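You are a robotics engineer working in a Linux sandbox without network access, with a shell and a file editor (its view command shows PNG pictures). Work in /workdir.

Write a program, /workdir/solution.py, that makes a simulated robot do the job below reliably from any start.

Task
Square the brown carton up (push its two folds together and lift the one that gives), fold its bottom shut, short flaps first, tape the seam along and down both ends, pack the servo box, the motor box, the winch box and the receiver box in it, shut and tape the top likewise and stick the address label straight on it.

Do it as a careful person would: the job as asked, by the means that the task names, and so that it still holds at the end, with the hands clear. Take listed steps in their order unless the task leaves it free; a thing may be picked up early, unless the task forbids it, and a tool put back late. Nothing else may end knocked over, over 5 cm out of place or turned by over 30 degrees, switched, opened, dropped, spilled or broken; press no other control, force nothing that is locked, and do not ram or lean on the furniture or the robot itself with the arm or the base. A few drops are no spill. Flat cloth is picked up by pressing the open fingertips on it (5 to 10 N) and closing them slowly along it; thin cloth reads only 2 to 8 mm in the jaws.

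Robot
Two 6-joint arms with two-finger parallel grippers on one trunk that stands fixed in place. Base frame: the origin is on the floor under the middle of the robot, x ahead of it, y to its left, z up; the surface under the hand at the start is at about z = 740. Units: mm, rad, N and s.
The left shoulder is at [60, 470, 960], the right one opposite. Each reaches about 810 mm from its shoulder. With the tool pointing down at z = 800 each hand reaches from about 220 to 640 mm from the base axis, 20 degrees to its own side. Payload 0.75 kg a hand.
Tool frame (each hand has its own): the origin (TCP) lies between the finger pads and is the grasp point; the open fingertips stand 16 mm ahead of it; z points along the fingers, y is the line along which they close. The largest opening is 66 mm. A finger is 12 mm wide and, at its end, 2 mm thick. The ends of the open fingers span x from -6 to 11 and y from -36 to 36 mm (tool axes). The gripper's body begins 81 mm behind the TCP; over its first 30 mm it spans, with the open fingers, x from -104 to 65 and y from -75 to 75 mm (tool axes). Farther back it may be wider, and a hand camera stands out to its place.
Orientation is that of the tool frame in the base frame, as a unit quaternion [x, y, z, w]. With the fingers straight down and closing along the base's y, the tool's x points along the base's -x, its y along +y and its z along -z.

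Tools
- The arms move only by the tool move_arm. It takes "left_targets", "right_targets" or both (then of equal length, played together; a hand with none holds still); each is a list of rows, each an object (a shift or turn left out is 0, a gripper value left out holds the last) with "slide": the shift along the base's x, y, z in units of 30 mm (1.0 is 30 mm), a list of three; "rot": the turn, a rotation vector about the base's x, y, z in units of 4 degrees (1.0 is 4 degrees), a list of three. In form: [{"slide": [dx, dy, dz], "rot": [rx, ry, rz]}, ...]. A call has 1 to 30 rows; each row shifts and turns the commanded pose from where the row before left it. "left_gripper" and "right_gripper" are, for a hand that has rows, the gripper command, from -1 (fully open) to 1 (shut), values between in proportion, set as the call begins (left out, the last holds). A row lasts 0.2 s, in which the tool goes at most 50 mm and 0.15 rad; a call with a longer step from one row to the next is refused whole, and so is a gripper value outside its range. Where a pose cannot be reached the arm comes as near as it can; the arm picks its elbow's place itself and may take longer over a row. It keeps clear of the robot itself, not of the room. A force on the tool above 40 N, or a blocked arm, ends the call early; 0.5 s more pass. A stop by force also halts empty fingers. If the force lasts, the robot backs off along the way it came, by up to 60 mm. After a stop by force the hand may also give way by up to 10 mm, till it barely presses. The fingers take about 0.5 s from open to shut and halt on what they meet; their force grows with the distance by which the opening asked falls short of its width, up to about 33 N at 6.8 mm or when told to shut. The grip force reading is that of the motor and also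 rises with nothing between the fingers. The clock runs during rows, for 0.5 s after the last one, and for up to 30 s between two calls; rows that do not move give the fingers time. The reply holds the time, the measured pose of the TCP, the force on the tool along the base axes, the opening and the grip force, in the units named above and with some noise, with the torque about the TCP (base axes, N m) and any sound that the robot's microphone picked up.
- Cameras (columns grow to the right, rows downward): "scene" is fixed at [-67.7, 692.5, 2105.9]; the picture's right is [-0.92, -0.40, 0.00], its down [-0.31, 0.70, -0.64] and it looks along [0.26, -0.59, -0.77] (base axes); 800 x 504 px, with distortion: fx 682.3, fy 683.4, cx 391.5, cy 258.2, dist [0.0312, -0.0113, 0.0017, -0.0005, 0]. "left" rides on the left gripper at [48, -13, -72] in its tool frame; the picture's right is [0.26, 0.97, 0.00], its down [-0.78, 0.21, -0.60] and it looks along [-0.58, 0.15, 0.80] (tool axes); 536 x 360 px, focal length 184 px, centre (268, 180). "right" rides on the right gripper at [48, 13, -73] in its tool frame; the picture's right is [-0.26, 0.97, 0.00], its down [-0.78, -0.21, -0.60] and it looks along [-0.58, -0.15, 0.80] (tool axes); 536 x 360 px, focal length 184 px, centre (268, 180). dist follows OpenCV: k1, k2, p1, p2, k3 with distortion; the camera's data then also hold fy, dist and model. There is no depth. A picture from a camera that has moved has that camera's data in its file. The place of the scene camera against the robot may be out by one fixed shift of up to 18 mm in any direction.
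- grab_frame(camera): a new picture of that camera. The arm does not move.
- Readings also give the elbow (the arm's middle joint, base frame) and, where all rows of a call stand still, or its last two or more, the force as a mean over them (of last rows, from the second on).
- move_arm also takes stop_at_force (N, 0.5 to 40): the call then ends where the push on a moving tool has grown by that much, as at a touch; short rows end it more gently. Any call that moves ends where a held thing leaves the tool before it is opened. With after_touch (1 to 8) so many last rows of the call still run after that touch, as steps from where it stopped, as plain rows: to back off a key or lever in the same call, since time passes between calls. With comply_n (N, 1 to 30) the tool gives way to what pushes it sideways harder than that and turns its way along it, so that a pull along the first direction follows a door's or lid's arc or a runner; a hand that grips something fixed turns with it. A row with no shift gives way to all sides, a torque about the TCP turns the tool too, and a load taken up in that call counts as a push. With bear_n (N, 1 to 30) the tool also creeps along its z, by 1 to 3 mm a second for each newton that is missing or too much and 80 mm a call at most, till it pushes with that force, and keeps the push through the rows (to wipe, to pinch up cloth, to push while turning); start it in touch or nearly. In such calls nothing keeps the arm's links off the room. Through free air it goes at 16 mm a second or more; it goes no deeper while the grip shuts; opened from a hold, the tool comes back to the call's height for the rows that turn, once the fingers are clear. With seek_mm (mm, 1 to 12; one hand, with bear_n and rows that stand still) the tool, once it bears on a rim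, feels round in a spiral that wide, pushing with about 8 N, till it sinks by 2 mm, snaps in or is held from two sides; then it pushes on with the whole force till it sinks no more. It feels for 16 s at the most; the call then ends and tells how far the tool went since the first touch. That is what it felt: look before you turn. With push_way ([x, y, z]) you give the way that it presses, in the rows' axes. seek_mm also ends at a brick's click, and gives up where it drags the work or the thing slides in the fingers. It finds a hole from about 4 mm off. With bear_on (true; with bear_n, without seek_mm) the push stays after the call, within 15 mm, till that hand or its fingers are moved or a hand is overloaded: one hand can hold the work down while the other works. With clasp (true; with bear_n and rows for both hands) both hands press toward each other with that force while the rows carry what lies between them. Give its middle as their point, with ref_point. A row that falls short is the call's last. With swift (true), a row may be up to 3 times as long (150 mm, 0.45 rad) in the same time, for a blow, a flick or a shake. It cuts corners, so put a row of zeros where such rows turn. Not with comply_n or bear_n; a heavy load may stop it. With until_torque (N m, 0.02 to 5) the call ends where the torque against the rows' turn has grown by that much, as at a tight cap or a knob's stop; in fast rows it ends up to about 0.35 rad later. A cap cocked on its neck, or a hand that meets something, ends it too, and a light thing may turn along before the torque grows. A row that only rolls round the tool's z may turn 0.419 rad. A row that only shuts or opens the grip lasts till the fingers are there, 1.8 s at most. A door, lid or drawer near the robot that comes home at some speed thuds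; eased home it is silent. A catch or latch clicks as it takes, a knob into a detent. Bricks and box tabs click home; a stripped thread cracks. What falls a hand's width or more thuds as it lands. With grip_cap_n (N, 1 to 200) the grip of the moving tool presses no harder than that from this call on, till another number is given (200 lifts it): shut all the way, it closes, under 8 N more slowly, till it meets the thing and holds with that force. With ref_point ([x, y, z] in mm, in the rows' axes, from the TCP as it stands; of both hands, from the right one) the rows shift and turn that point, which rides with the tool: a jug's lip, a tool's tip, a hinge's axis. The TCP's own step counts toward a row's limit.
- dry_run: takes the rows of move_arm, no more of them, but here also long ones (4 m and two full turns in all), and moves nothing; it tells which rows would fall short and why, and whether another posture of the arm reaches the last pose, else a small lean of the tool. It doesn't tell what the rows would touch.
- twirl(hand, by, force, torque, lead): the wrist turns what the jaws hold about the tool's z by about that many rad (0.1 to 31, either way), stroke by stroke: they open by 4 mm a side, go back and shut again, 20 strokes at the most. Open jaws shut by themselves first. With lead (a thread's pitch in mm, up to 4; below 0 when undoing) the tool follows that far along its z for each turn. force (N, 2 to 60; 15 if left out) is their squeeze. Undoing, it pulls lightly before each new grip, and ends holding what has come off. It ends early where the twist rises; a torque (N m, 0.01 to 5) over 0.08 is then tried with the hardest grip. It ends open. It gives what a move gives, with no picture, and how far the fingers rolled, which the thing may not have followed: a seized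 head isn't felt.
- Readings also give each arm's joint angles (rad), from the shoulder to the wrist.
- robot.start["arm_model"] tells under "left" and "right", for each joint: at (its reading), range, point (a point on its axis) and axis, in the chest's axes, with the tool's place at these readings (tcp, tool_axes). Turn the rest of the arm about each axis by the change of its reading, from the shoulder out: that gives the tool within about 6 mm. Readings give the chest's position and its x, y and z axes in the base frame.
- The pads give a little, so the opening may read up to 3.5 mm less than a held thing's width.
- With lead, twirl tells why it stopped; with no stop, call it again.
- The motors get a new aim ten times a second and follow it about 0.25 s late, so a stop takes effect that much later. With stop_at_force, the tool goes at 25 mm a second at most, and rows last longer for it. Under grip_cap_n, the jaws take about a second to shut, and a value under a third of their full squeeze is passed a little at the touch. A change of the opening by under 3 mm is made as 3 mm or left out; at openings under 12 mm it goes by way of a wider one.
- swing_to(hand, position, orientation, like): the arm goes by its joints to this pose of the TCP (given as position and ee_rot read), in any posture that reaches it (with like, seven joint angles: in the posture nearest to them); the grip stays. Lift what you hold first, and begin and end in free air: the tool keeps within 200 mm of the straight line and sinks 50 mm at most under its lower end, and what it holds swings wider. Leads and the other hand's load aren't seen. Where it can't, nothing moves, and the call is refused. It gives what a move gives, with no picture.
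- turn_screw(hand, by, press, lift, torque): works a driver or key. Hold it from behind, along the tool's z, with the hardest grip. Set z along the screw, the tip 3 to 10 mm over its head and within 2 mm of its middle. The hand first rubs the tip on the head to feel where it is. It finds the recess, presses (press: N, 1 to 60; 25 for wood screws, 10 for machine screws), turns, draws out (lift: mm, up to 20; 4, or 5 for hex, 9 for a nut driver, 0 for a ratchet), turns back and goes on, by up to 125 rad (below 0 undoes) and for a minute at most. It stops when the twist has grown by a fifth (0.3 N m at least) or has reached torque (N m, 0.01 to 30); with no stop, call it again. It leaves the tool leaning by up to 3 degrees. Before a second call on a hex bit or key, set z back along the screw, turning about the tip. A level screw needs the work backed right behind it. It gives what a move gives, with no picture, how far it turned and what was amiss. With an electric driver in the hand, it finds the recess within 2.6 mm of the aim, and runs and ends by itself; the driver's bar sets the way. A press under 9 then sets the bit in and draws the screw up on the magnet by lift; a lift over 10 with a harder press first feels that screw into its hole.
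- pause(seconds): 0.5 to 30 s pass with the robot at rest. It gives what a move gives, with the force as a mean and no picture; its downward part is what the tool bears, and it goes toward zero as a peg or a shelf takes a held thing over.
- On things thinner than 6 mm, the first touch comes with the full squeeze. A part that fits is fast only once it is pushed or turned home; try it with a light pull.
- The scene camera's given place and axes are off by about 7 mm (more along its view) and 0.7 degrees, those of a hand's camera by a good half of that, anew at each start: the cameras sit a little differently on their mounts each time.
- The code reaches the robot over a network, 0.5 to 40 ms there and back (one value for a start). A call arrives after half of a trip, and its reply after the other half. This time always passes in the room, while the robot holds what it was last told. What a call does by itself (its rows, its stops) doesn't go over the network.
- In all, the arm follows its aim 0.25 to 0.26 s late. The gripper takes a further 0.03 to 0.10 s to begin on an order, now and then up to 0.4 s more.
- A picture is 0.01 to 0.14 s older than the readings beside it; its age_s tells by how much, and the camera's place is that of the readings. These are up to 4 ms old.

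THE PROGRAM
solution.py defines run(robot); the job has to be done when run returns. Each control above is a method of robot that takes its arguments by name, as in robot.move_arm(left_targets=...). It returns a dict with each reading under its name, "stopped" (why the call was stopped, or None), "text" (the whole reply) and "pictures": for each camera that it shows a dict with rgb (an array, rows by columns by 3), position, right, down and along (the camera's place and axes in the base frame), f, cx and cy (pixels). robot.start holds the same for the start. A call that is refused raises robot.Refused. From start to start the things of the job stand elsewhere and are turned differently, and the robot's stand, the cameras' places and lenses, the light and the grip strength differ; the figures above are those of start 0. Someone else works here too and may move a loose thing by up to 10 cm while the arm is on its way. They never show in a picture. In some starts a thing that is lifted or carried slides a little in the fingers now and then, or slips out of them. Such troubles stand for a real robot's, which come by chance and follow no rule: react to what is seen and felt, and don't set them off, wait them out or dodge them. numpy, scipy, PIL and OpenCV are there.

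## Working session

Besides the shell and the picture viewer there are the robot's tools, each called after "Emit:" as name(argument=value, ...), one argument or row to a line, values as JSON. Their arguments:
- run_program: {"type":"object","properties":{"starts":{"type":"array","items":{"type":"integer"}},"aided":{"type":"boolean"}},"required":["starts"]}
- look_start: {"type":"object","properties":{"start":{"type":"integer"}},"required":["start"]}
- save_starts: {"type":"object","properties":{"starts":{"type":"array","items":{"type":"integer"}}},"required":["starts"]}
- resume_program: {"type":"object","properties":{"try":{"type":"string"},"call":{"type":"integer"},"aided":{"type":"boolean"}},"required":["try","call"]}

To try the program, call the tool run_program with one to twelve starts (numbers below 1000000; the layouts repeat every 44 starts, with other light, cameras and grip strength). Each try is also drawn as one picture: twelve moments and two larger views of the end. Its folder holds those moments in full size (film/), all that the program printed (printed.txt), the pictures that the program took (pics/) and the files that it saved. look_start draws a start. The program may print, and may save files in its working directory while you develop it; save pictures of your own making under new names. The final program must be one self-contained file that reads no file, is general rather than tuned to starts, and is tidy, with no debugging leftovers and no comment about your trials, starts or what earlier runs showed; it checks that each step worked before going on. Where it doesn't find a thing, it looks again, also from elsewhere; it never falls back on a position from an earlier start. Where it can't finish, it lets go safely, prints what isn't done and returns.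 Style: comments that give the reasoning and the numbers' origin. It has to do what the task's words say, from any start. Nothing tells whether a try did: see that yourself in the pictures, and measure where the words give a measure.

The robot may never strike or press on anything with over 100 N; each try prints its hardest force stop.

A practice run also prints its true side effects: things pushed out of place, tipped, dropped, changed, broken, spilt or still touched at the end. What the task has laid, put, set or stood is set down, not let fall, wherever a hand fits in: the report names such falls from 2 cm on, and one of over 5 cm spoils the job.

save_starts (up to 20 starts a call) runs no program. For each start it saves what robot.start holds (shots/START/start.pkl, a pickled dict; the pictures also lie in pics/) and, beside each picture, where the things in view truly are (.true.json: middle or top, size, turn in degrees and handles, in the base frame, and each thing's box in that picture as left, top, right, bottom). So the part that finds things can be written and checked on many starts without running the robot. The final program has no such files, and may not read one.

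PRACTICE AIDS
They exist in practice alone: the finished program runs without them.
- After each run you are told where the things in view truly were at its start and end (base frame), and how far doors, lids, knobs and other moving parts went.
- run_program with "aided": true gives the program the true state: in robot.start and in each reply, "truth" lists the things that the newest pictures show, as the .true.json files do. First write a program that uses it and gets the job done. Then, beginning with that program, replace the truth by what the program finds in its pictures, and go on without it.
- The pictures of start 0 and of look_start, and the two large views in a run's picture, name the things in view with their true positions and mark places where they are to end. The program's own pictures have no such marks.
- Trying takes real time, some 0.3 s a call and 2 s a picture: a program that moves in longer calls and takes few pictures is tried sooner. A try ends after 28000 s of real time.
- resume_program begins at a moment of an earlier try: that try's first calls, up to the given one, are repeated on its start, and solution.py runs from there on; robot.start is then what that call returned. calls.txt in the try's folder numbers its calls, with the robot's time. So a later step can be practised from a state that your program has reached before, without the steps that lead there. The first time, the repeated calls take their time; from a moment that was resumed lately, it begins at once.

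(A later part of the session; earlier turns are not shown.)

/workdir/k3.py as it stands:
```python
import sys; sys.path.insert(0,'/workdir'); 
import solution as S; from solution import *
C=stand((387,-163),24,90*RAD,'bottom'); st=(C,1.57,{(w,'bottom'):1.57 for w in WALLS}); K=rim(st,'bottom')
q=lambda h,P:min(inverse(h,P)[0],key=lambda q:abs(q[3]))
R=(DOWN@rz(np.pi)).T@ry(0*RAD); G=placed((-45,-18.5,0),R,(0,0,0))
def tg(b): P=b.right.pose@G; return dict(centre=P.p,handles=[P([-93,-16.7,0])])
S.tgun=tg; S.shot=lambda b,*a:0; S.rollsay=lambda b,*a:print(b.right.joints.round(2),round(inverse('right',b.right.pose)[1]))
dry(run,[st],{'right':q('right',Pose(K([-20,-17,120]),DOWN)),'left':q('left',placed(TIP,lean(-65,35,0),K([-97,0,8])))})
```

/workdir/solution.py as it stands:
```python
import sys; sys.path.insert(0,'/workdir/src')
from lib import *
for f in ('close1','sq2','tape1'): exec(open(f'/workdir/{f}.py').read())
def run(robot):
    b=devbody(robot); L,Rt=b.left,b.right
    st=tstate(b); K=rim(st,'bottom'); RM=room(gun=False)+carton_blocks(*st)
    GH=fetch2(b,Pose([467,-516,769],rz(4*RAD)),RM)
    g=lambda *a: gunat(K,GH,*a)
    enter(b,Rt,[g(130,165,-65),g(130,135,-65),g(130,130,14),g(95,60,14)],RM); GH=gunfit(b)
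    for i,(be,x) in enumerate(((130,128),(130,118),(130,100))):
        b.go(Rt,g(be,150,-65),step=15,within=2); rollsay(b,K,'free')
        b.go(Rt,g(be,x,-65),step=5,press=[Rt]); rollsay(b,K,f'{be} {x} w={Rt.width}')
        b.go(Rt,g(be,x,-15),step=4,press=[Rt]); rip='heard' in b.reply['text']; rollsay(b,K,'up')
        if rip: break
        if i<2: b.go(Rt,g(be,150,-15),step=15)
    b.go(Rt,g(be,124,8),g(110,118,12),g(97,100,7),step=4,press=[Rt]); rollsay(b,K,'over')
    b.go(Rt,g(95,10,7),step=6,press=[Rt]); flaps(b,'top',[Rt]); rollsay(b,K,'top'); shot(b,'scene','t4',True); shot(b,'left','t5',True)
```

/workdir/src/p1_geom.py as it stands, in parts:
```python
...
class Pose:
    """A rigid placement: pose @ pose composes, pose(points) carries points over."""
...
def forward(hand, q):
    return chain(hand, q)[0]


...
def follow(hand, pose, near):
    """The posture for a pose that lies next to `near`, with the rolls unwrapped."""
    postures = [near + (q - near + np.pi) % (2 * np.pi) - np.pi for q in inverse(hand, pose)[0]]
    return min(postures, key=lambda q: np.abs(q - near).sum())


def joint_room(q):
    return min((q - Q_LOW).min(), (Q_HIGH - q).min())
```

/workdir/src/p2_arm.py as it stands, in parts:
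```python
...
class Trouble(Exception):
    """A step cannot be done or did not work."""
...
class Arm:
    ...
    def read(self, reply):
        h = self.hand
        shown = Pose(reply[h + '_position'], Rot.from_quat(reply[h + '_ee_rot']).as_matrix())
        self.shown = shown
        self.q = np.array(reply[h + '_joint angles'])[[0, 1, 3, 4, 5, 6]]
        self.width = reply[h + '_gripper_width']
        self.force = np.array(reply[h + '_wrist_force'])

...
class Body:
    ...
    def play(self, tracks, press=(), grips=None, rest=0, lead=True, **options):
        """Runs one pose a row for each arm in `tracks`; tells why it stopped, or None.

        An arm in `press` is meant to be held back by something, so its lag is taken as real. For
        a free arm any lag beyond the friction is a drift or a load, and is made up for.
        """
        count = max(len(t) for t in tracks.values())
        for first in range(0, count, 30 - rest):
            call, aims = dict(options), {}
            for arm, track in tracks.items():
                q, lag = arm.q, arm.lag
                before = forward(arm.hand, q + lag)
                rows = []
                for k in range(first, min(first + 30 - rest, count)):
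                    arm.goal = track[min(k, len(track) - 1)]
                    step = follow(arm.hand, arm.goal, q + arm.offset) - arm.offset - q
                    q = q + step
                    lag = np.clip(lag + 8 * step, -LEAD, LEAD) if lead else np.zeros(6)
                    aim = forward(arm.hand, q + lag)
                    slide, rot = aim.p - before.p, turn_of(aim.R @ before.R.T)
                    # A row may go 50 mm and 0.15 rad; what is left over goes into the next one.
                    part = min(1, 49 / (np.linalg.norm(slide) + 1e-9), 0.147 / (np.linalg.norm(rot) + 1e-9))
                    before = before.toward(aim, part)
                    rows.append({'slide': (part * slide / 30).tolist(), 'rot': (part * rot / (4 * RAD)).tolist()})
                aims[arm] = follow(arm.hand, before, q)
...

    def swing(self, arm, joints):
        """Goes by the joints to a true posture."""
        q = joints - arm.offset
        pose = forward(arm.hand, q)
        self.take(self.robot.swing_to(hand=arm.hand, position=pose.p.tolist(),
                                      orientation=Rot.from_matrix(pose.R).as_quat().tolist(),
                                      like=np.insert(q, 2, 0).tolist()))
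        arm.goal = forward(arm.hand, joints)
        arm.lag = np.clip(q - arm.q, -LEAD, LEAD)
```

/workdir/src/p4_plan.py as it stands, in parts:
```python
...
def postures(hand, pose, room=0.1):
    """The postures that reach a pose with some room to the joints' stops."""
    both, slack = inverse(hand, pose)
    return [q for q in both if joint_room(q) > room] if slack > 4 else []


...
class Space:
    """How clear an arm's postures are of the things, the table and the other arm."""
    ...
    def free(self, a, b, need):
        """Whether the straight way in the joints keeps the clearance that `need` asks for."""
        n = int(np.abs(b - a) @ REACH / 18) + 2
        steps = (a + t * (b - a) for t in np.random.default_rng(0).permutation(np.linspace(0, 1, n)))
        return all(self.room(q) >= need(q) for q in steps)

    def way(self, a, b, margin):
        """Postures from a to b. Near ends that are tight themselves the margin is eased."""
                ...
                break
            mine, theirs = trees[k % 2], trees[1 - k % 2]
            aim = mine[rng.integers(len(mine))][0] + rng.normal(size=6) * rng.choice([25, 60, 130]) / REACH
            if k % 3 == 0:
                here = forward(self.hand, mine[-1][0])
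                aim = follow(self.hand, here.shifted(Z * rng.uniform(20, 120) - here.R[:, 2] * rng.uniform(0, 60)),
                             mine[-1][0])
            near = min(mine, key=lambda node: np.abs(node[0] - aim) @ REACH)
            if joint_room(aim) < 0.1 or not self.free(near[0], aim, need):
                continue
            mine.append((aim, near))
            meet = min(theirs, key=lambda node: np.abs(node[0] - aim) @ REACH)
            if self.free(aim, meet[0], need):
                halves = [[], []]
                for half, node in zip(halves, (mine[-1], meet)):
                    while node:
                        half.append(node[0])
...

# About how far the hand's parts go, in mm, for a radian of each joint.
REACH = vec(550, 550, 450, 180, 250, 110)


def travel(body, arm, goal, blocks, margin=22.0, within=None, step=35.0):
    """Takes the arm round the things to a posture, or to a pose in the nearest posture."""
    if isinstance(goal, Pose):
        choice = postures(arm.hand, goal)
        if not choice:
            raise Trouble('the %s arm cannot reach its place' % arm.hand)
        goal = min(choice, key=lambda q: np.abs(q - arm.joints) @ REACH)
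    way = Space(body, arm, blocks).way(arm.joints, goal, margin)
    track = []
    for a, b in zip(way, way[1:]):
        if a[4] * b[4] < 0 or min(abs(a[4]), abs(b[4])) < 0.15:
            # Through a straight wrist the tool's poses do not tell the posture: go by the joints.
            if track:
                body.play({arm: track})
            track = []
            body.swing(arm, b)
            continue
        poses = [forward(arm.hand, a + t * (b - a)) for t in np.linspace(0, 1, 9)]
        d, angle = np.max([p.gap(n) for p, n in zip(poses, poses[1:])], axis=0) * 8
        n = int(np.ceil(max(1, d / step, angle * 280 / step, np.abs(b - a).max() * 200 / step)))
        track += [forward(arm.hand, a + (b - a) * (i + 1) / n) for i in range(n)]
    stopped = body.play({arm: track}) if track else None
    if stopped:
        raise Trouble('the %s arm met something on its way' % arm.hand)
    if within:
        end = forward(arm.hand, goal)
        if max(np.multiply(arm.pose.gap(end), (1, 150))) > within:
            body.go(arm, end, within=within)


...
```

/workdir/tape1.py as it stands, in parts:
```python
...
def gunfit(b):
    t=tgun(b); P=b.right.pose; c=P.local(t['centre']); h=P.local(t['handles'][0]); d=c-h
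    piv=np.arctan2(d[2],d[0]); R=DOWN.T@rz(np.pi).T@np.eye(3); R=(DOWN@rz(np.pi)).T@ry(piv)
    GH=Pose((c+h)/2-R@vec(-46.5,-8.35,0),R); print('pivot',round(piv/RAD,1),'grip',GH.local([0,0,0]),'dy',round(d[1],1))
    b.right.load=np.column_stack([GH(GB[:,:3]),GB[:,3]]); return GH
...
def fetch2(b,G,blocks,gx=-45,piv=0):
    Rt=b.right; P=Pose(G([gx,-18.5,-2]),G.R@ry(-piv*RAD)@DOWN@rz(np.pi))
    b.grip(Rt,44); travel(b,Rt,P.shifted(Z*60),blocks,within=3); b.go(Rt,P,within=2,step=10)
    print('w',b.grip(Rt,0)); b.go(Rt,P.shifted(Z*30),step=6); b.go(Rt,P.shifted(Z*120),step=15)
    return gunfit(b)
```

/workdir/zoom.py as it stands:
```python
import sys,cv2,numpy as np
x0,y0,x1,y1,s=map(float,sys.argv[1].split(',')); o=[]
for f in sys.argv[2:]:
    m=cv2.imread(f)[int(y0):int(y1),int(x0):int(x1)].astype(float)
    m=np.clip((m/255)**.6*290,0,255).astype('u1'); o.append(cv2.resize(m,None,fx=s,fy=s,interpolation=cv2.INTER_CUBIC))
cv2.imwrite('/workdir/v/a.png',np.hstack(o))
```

View /workdir/v/a.png

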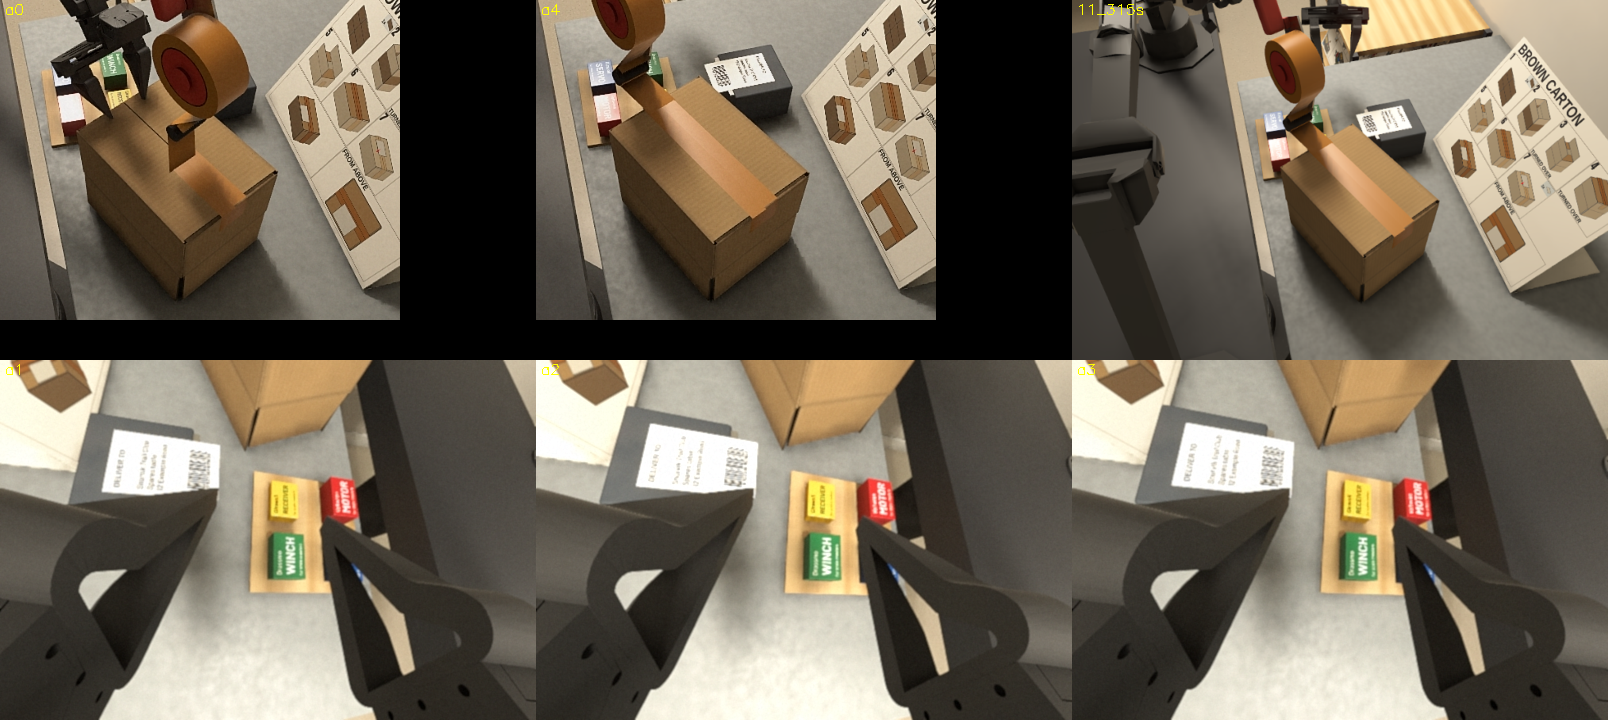

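```bash
cd /workdir; python - <<'E'
s=open('src/p2_arm.py').read()
s=s.replace("""                    arm.goal = track[min(k, len(track) - 1)]
                    step = follow(arm.hand, arm.goal, q + arm.offset) - arm.offset - q
""","""                    to = track[min(k, len(track) - 1)]
                    arm.goal = to if isinstance(to, Pose) else forward(arm.hand, to)
                    step = (follow(arm.hand, to, q + arm.offset) if isinstance(to, Pose) else to) - arm.offset - q
""").replace("Runs one pose a row for each arm","Runs one pose or posture a row for each arm")
s=s[:s.index("\n    def swing(")]
open('src/p2_arm.py','w').write(s)
s=open('src/p4_plan.py').read()
a=s.index("    way = Space(body"); b=s.index("    stopped = body.play({arm: track}) if")
s=s[:a]+"""    way = Space(body, arm, blocks).route(arm.joints, goal, margin)
    track = []
    for a, b in zip(way, way[1:]):
        poses = [forward(arm.hand, a + t * (b - a)) for t in np.linspace(0, 1, 9)]
        d, angle = np.max([p.gap(n) for p, n in zip(poses, poses[1:])], axis=0) * 8
        n = int(np.ceil(max(1, d / step, angle * 280 / step, np.abs(b - a).max() * 250 / step)))
        track += [a + (b - a) * (i + 1) / n for i in range(n)]
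"""+s[b:]
s=s.replace("if joint_room(aim) < 0.1 or not","if joint_room(aim) < 0.1 or aim[4] * np.sign(a[4]) < 0.25 or not")
s=s.replace("""

# About how far the hand's parts go""","""
    def route(self, a, b, margin):
        \"\"\"As `way`, for any two postures.

        Next to a straight wrist the tool's poses do not tell the two rolls apart, so the wrist
        goes through straight with nothing else moving.
        \"\"\"
        if a[4] * b[4] > 0:
            return self.way(a, b, margin)
        level = a[4] / (a[4] - b[4])
        for lift in (0, 0.25, 0.5):
            for t in sorted(np.linspace(0, 1, 7), key=lambda t: abs(t - level)):
                ends = [a + t * (b - a) - vec(0, lift, 0, 0, 0, 0) for _ in range(2)]
                ends[0][4], ends[1][4] = 0.3 * np.sign(a[4]), 0.3 * np.sign(b[4])
                if joint_room(ends[0]) > 0.1 and self.free(*ends, lambda q: margin + 10):
                    return self.way(a, ends[0], margin) + self.way(ends[1], b, margin)
        raise Trouble('the %s arm has no room to turn its wrist over' % self.hand)


# About how far the hand's parts go""")
open('src/p4_plan.py','w').write(s)
s=open('solution.py').read()
open('sol_a.py','w').write(s)
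s=s.replace("GH=fetch2(b,Pose([467,-516,769],rz(4*RAD)),RM)","GH=gunfit(b)")
s=s.replace("RM); GH=gunfit(b)","RM); print(Rt.joints); GH=gunfit(b)")
open('solution.py','w').write(s)
E
sed -i "s/'right':q('right',Pose(K(\[-20,-17,120\]),DOWN))/'right':q('right',Pose([423,-538,887],rz(4*RAD)@DOWN@rz(np.pi)))/" k3.py; python k3.py | tail -4
```

```text
[ 0.  -0.   2.5 -0.5 -0.9  1. ] 353
[ 0.4 -0.3  2.4 -0.1 -0.5  0.2] 336
[ 0.8 -0.3  2.4  0.7 -0.6 -0.5] 320
calls 15 t 40
```

Emit:
resume_program(
  try="044_start1",
  call=163,
  aided=true,
)

```text
start 1: the program ran to its end; ended at 246 s after 35 calls; force stops 0; side effects: post carton back bottom is still touched; post carton front bottom is still touched; post gun is still touched; picture: runs/045_start1/film.png
truly, at the start (base frame, mm): brown carton middle [395.0, -148.0, 742.0], turned -90.0 degrees; servo box middle [289.0, 159.0, 765.0], turned -96.0 degrees; brown carton inside top [350.0, -148.0, 828.0], turned -90.0 degrees; motor box middle [279.0, 59.0, 769.0], turned -96.0 degrees; winch box middle [382.0, 149.0, 767.0], turned -96.0 degrees; receiver box middle [372.0, 50.0, 761.0], turned -96.0 degrees; address label middle [519.0, 82.0, 815.0], turned -90.0 degrees; goods board middle [331.0, 104.0, 744.0], turned -96.0 degrees; brown carton back wall middle [395.0, -318.0, 752.0], turned to 178.0 degrees (shut 90.0, open 0.0); brown carton back bottom flap middle [301.0, -318.0, 752.0], turned to 0.0 degrees (shut 90.0, open 0.0); brown carton left wall middle [395.0, -113.0, 749.0], turned to 2.0 degrees (shut 90.0, open 0.0); brown carton front bottom flap middle [301.0, -148.0, 742.0], turned to 0.0 degrees (shut 90.0, open 0.0); brown carton left bottom flap middle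 [305.0, -113.0, 749.0], turned to 0.0 degrees (shut 90.0, open 0.0); brown carton right wall middle [395.0, -353.0, 745.0], turned to 2.0 degrees (shut 90.0, open 0.0); brown carton right bottom flap middle [305.0, -353.0, 745.0], turned to -0.0 degrees (shut 90.0, open 0.0); brown carton back top flap middle [489.0, -318.0, 752.0], turned to 0.0 degrees (shut 90.0, open 0.0)
truly, at the end (base frame, mm): brown carton middle [310.0, -199.0, 876.0], turned -66.0 degrees; servo box middle [272.0, 185.0, 765.0], turned -93.0 degrees; brown carton inside top [389.0, -163.0, 921.0], turned -66.0 degrees; motor box middle [267.0, 86.0, 769.0], turned -93.0 degrees; winch box middle [366.0, 180.0, 767.0], turned -93.0 degrees; receiver box middle [363.0, 90.0, 761.0], turned -94.0 degrees; address label middle [519.0, 82.0, 815.0], turned -90.0 degrees; brown carton left bottom flap middle [357.0, -89.0, 923.0], turned to 90.0 degrees (shut 90.0, open 0.0); red tape gun middle [447.0, -302.0, 1074.0], turned 121.0 degrees; brown carton left wall middle [338.0, -50.0, 876.0], turned to 91.1 degrees (shut 90.0, open 0.0); brown carton front bottom flap middle [349.0, -181.0, 927.0], turned to 90.3 degrees (shut 90.0, open 0.0); brown carton back bottom flap middle [427.0, -142.0, 927.0], turned to 90.3 degrees (shut 90.0, open 0.0); brown carton back wall middle [467.0, -124.0, 876.0], turned to 88.9 degrees (shut 90.0, open 0.0); brown carton left top flap middle [340.0, -54.0, 787.0], turned to 5.9 degrees (shut 90.0, open 0.0); brown carton right bottom flap middle [420.0, -234.0, 923.0], turned to 90.0 degrees (shut 90.0, open 0.0); brown carton front top flap middle [309.0, -199.0, 783.0], turned to -1.9 degrees (shut 90.0, open 0.0)
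truly, parts that move: brown carton back wall turns from 90 (shut) to 0 (open) degrees: 178 at the start, 88.8 to 178 on the way, 88.9 at the end; brown carton back bottom flap turns from 90 (shut) to 0 (open) degrees: 0 at the start, 0 to 90.3 on the way, 90.3 at the end; brown carton left wall turns from 90 (shut) to 0 (open) degrees: 2 at the start, 2 to 91.2 on the way, 91.1 at the end; brown carton front bottom flap turns from 90 (shut) to 0 (open) degrees: 0 at the start, 0 to 90.3 on the way, 90.3 at the end; brown carton left bottom flap turns from 90 (shut) to 0 (open) degrees: 0 at the start, 0 to 90 on the way, 90 at the end; brown carton right wall turns from 90 (shut) to 0 (open) degrees: 2 at the start, 2 to 91.2 on the way, 91.2 at the end; brown carton right bottom flap turns from 90 (shut) to 0 (open) degrees: -0 at the start, -0 to 90 on the way, 90 at the end; brown carton back top flap turns from 90 (shut) to 0 (open) degrees: 0 at the start, -1.1 to 0 on the way, -0.4 at the end
   >> taken
pivot 0.2 grip [-43.8 -20.1   0.1] dy -17.4
[-0.2  0.2  2.4  2.4  1.1 -2.1]
pivot 1.2 grip [-42.8 -13.8   4.3] dy -17.4
free roller [150.6   1.  -65.2] beta 130 e [-0.2  0.9  1.6]
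130 128 w=21.8 roller [136.7  -3.1 -71. ] beta 128 e [ 4.8 -1.3 -0.9]
up roller [136.2   1.6 -20.5] beta 128 e [2.  2.7 1.8]
free roller [150.1  -2.8 -67.8] beta 129 e [-1.  -0.5 -0.7]
130 118 w=22.2 roller [137.3  -3.  -76.9] beta 125 e [ 8.2 -3.2  0.8]
   >> heard: rip
up roller [138.    3.4 -31. ] beta 124 e [5.9 3.3 0.9]
   >> heard: rip
over roller [128.4   1.7  10.3] beta 92 e [ 7.5  4.  10.1]
   >> heard: rip
top r:e=[ 33 -70   7] F=[ 0 -1 -4] C[310, -199, 876] y-66 t90 W=91 BB=90 FB=90 FT=-2 LB=90 LT=6 RB=90 
top roller [86. -1. 13.] beta 97 e [77.5  1.5  7. ]
```

```bash
cd /workdir; python zoom.py 330,150,570,400,2.4 runs/045_start1/t4.png;  tail -36 runs/045_start1/calls.txt | tr '\n' ';' | sed 's/ s move_arm/m/g; s/ s grab_frame/g/g'
```

```text
163 209.0g;164 209.0g;165 209.1g;166 209.1g;167 209.2g;168 215.8m;169 216.5m;170 217.2m;171 217.9m;172 218.7m;173 219.5m;174 219.5g;175 220.2m;176 220.9m;177 221.7m;178 221.7g;179 223.2m;180 223.2g;181 226.3m;182 226.4g;183 227.3m;184 228.6m;185 229.3m;186 230.1m;187 230.1g;188 232.0m;189 232.0g;190 235.2m;191 235.2g;192 241.7m;193 244.2m;194 244.2g;195 245.8m;196 245.8g;197 245.8g;198 245.9g;
```

View /workdir/v/a.png

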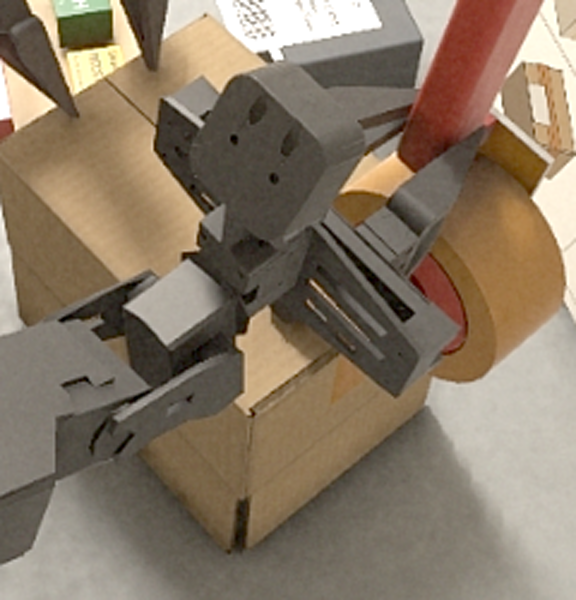

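```bash
cd /workdir; ls; wc -l src/*.py *.py
```

```text
cal1.py
cal2.py
close1.py
close2.py
k1.py
k2.py
k3.py
mont.py
pics
runs
shots
sol_a.py
solution.py
sq2.py
src
start0
tab.py
tab2.py
tape1.py
v
zoom.py
   14 src/base0.py
   76 src/dev.py
   43 src/kin.py
  276 src/lib.py
  148 src/p1_geom.py
  128 src/p2_arm.py
  101 src/p3_room.py
  171 src/p4_plan.py
   19 src/vis0.py
   74 cal1.py
   33 cal2.py
   50 close1.py
   19 close2.py
   16 k1.py
   11 k2.py
    8 k3.py
   19 mont.py
   17 sol_a.py
   17 solution.py
   55 sq2.py
   15 tab.py
   12 tab2.py
   33 tape1.py
    6 zoom.py
 1361 total
```

```bash
cd /workdir; cat src/p1_geom.py src/p2_arm.py
```

```text
from functools import lru_cache

import numpy as np
import cv2
from scipy.spatial.transform import Rotation as Rot

# ---------------------------------------------------------------- geometry

TABLE = 740.0
X, Y, Z = np.eye(3)
RAD = np.pi / 180


def vec(*a):
    return np.array(a, float)


def unit(v):
    v = np.asarray(v, float)
    return v / np.linalg.norm(v)


def rx(a):
    c, s = np.cos(a), np.sin(a)
    return np.array([[1, 0, 0], [0, c, -s], [0, s, c]])


def ry(a):
    c, s = np.cos(a), np.sin(a)
    return np.array([[c, 0, s], [0, 1, 0], [-s, 0, c]])


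def rz(a):
    c, s = np.cos(a), np.sin(a)
    return np.array([[c, -s, 0], [s, c, 0], [0, 0, 1]])


def turn(w):
    return cv2.Rodrigues(np.asarray(w, float))[0]


def turn_of(R):
    return Rot.from_matrix(R).as_rotvec()


def frame(z, x=None, y=None):
    """Axes with z as given and x (or y) as near as can be to the hint."""
    z = unit(z)
    if x is not None:
        x = unit(x - z * np.dot(x, z))
        return np.column_stack([x, np.cross(z, x), z])
    y = unit(y - z * np.dot(y, z))
    return np.column_stack([np.cross(y, z), y, z])


class Pose:
    """A rigid placement: pose @ pose composes, pose(points) carries points over."""

    def __init__(self, p=(0, 0, 0), R=None):
        self.p = np.array(p, float)
        self.R = np.eye(3) if R is None else np.array(R, float)

    def __call__(self, points):
        return np.asarray(points, float) @ self.R.T + self.p

    def __matmul__(self, other):
        return Pose(self(other.p), self.R @ other.R)

    def inv(self):
        return Pose(-self.R.T @ self.p, self.R.T)

    def local(self, points):
        return (np.asarray(points, float) - self.p) @ self.R

    def shifted(self, d):
        return Pose(self.p + d, self.R)

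    def toward(self, other, t):
        return Pose(self.p + t * (other.p - self.p), turn(t * turn_of(other.R @ self.R.T)) @ self.R)

    def gap(self, other):
        return np.linalg.norm(other.p - self.p), np.linalg.norm(turn_of(other.R @ self.R.T))

    @property
    def yaw(self):
        return np.arctan2(self.R[1, 0], self.R[0, 0])


def placed(point, R, at):
    """The pose with axes R whose own point `point` lies at `at`."""
    return Pose(np.asarray(at, float) - R @ np.asarray(point, float), R)


DOWN = frame(-Z, x=-X)

# ---------------------------------------------------------------- the arms' kinematics

SIDE = {'left': 1, 'right': -1}
# Links and joint ranges as in robot.start["arm_model"], without its fixed third joint.
UPPER, FORE, HAND = vec(60, 0, 300), 300.0, 200.0
Q_LOW = vec(-3.054, -1.815, 0.035, -3.054, -1.832, -3.054)
Q_HIGH = vec(3.054, 1.221, 3.106, 3.054, 2.199, 3.054)


def shoulder(hand):
    return vec(60, 470 * SIDE[hand], 960)


def chain(hand, q):
    """Tool pose, elbow and wrist for six joint angles; the left arm mirrors the right."""
    m = -SIDE[hand]
    R = rz(m * q[0]) @ ry(q[1])
    elbow = shoulder(hand) + R @ UPPER
    R = R @ ry(q[2])
    wrist = elbow + R[:, 2] * FORE
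    R = R @ rz(m * q[3]) @ ry(q[4]) @ rz(m * q[5])
    return Pose(wrist + R[:, 2] * HAND, R), elbow, wrist


def forward(hand, q):
    return chain(hand, q)[0]


def inverse(hand, pose):
    """Both wrist postures for a tool pose, and by how many mm the arm is short of full stretch."""
    m = -SIDE[hand]
    d = pose.p - pose.R[:, 2] * HAND - shoulder(hand)
    upper, r = np.linalg.norm(UPPER), np.linalg.norm(d)
    bend = np.arccos(np.clip((r * r - upper ** 2 - FORE ** 2) / (2 * upper * FORE), -1, 1))
    crank = np.arctan2(UPPER[0], UPPER[2])
    yaw = np.arctan2(d[1], d[0])
    q2 = (np.arctan2(np.hypot(d[0], d[1]), d[2]) - crank
          - np.arctan2(FORE * np.sin(bend), upper + FORE * np.cos(bend)))
    M = (rz(yaw) @ ry(q2 + bend + crank)).T @ pose.R
    postures = [vec(m * yaw, q2, bend + crank, m * np.arctan2(s * M[1, 2], s * M[0, 2]),
                    s * np.arccos(np.clip(M[2, 2], -1, 1)), m * np.arctan2(s * M[2, 1], -s * M[2, 0]))
                for s in (1, -1)]
    return postures, upper + FORE - r


def follow(hand, pose, near):
    """The posture for a pose that lies next to `near`, with the rolls unwrapped."""
    postures = [near + (q - near + np.pi) % (2 * np.pi) - np.pi for q in inverse(hand, pose)[0]]
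    return min(postures, key=lambda q: np.abs(q - near).sum())


def joint_room(q):
    return min((q - Q_LOW).min(), (Q_HIGH - q).min())

# ---------------------------------------------------------------- moving

class Trouble(Exception):
    """A step cannot be done or did not work."""


# Friction lets each joint trail its aim by about this much. The aim is led by the same amount in
# the way the joint moves; a little too small a lead converges, too large a one would hunt.
LEAD = vec(0.2, 1.0, 0.75, 0.12, 0.38, 0.15) * RAD
OPEN = 66.0


class Arm:
    def __init__(self, hand):
        self.hand = hand
        self.offset = np.zeros(6)      # true joint angle minus its reading
        self.mount = Pose()            # the camera in the tool frame
        self.lag = np.zeros(6)         # aim minus reading
        self.goal = None               # the true pose last asked for
        self.asked = OPEN              # the opening last asked for
        self.load = None               # balls round what it holds, in the tool frame

    def read(self, reply):
        h = self.hand
        shown = Pose(reply[h + '_position'], Rot.from_quat(reply[h + '_ee_rot']).as_matrix())
        self.shown = shown
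        self.q = np.array(reply[h + '_joint angles'])[[0, 1, 3, 4, 5, 6]]
        self.width = reply[h + '_gripper_width']
        self.force = np.array(reply[h + '_wrist_force'])

    @property
    def joints(self):
        return self.q + self.offset

    @property
    def pose(self):
        return forward(self.hand, self.joints)


class Body:
    """Both arms, commanded in true poses."""

    def __init__(self, robot):
        self.robot = robot
        self.left, self.right = self.arms = Arm('left'), Arm('right')
        self.take(robot.start)
        for arm in self.arms:
            arm.goal = arm.pose

    def take(self, reply):
        self.reply = reply
        for arm in self.arms:
            arm.read(reply)

    def other(self, arm):
        return self.right if arm is self.left else self.left

    def play(self, tracks, press=(), grips=None, rest=0, lead=True, **options):
        """Runs one pose or posture a row for each arm in `tracks`; tells why it stopped, or None.

        An arm in `press` is meant to be held back by something, so its lag is taken as real. For
        a free arm any lag beyond the friction is a drift or a load, and is made up for.
        """
        count = max(len(t) for t in tracks.values())
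        for first in range(0, count, 30 - rest):
            call, aims = dict(options), {}
            for arm, track in tracks.items():
                q, lag = arm.q, arm.lag
                before = forward(arm.hand, q + lag)
                rows = []
                for k in range(first, min(first + 30 - rest, count)):
                    to = track[min(k, len(track) - 1)]
                    arm.goal = to if isinstance(to, Pose) else forward(arm.hand, to)
                    step = (follow(arm.hand, to, q + arm.offset) if isinstance(to, Pose) else to) - arm.offset - q
                    q = q + step
                    lag = np.clip(lag + 8 * step, -LEAD, LEAD) if lead else np.zeros(6)
                    aim = forward(arm.hand, q + lag)
                    slide, rot = aim.p - before.p, turn_of(aim.R @ before.R.T)
                    # A row may go 50 mm and 0.15 rad; what is left over goes into the next one.
                    part = min(1, 49 / (np.linalg.norm(slide) + 1e-9), 0.147 / (np.linalg.norm(rot) + 1e-9))
                    before = before.toward(aim, part)
                    rows.append({'slide': (part * slide / 30).tolist(), 'rot': (part * rot / (4 * RAD)).tolist()})
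                aims[arm] = follow(arm.hand, before, q)
                call[arm.hand + '_targets'] = rows + [{'slide': [0, 0, 0]}] * rest
            for arm, width in (grips or {}).items():
                arm.asked = width
                call[arm.hand + '_gripper'] = float(np.clip(1 - 2 * width / OPEN, -1, 1))
            self.take(self.robot.move_arm(**call))
            stopped = self.reply['stopped']
            for arm, aim in aims.items():
                lag = aim - arm.q
                arm.lag = np.zeros(6) if stopped else lag if arm in press else np.clip(lag, -LEAD, LEAD)
                if stopped:
                    arm.goal = arm.pose
            if stopped:
                return stopped
        return None

    def move(self, paths, step=30.0, **options):
        """Straight pieces through the given poses, the arms keeping time with each other."""
        tracks = {arm: [] for arm in paths}
        at = {arm: arm.goal if arm in options.get('press', ()) else arm.pose for arm in paths}
        for k in range(max(len(p) for p in paths.values())):
            to = {arm: path[min(k, len(path) - 1)] for arm, path in paths.items()}
            gaps = [at[arm].gap(to[arm]) for arm in paths]
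            n = int(np.ceil(max(1, *[max(d / step, a / min(0.12, step / 150)) for d, a in gaps])))
            for arm in paths:
                tracks[arm] += [at[arm].toward(to[arm], (i + 1) / n) for i in range(n)]
            at = to
        return self.play(tracks, **options)

    def go(self, arm, *path, within=None, **options):
        """Moves one arm; with `within` it then corrects till it is that near (mm)."""
        stopped = self.move({arm: path}, **options)
        for _ in range(4 if within else 0):
            d, a = arm.pose.gap(path[-1])
            if stopped or (d < within and a < within / 150):
                break
            stopped = self.move({arm: [path[-1]]})
        return stopped

    def grip(self, arm, width, **options):
        arm.asked = width
        call = {arm.hand + '_targets': [{'slide': [0, 0, 0]}] * 3,
                arm.hand + '_gripper': float(np.clip(1 - 2 * width / OPEN, -1, 1))}
        self.take(self.robot.move_arm(**call, **options))
        return arm.width
```

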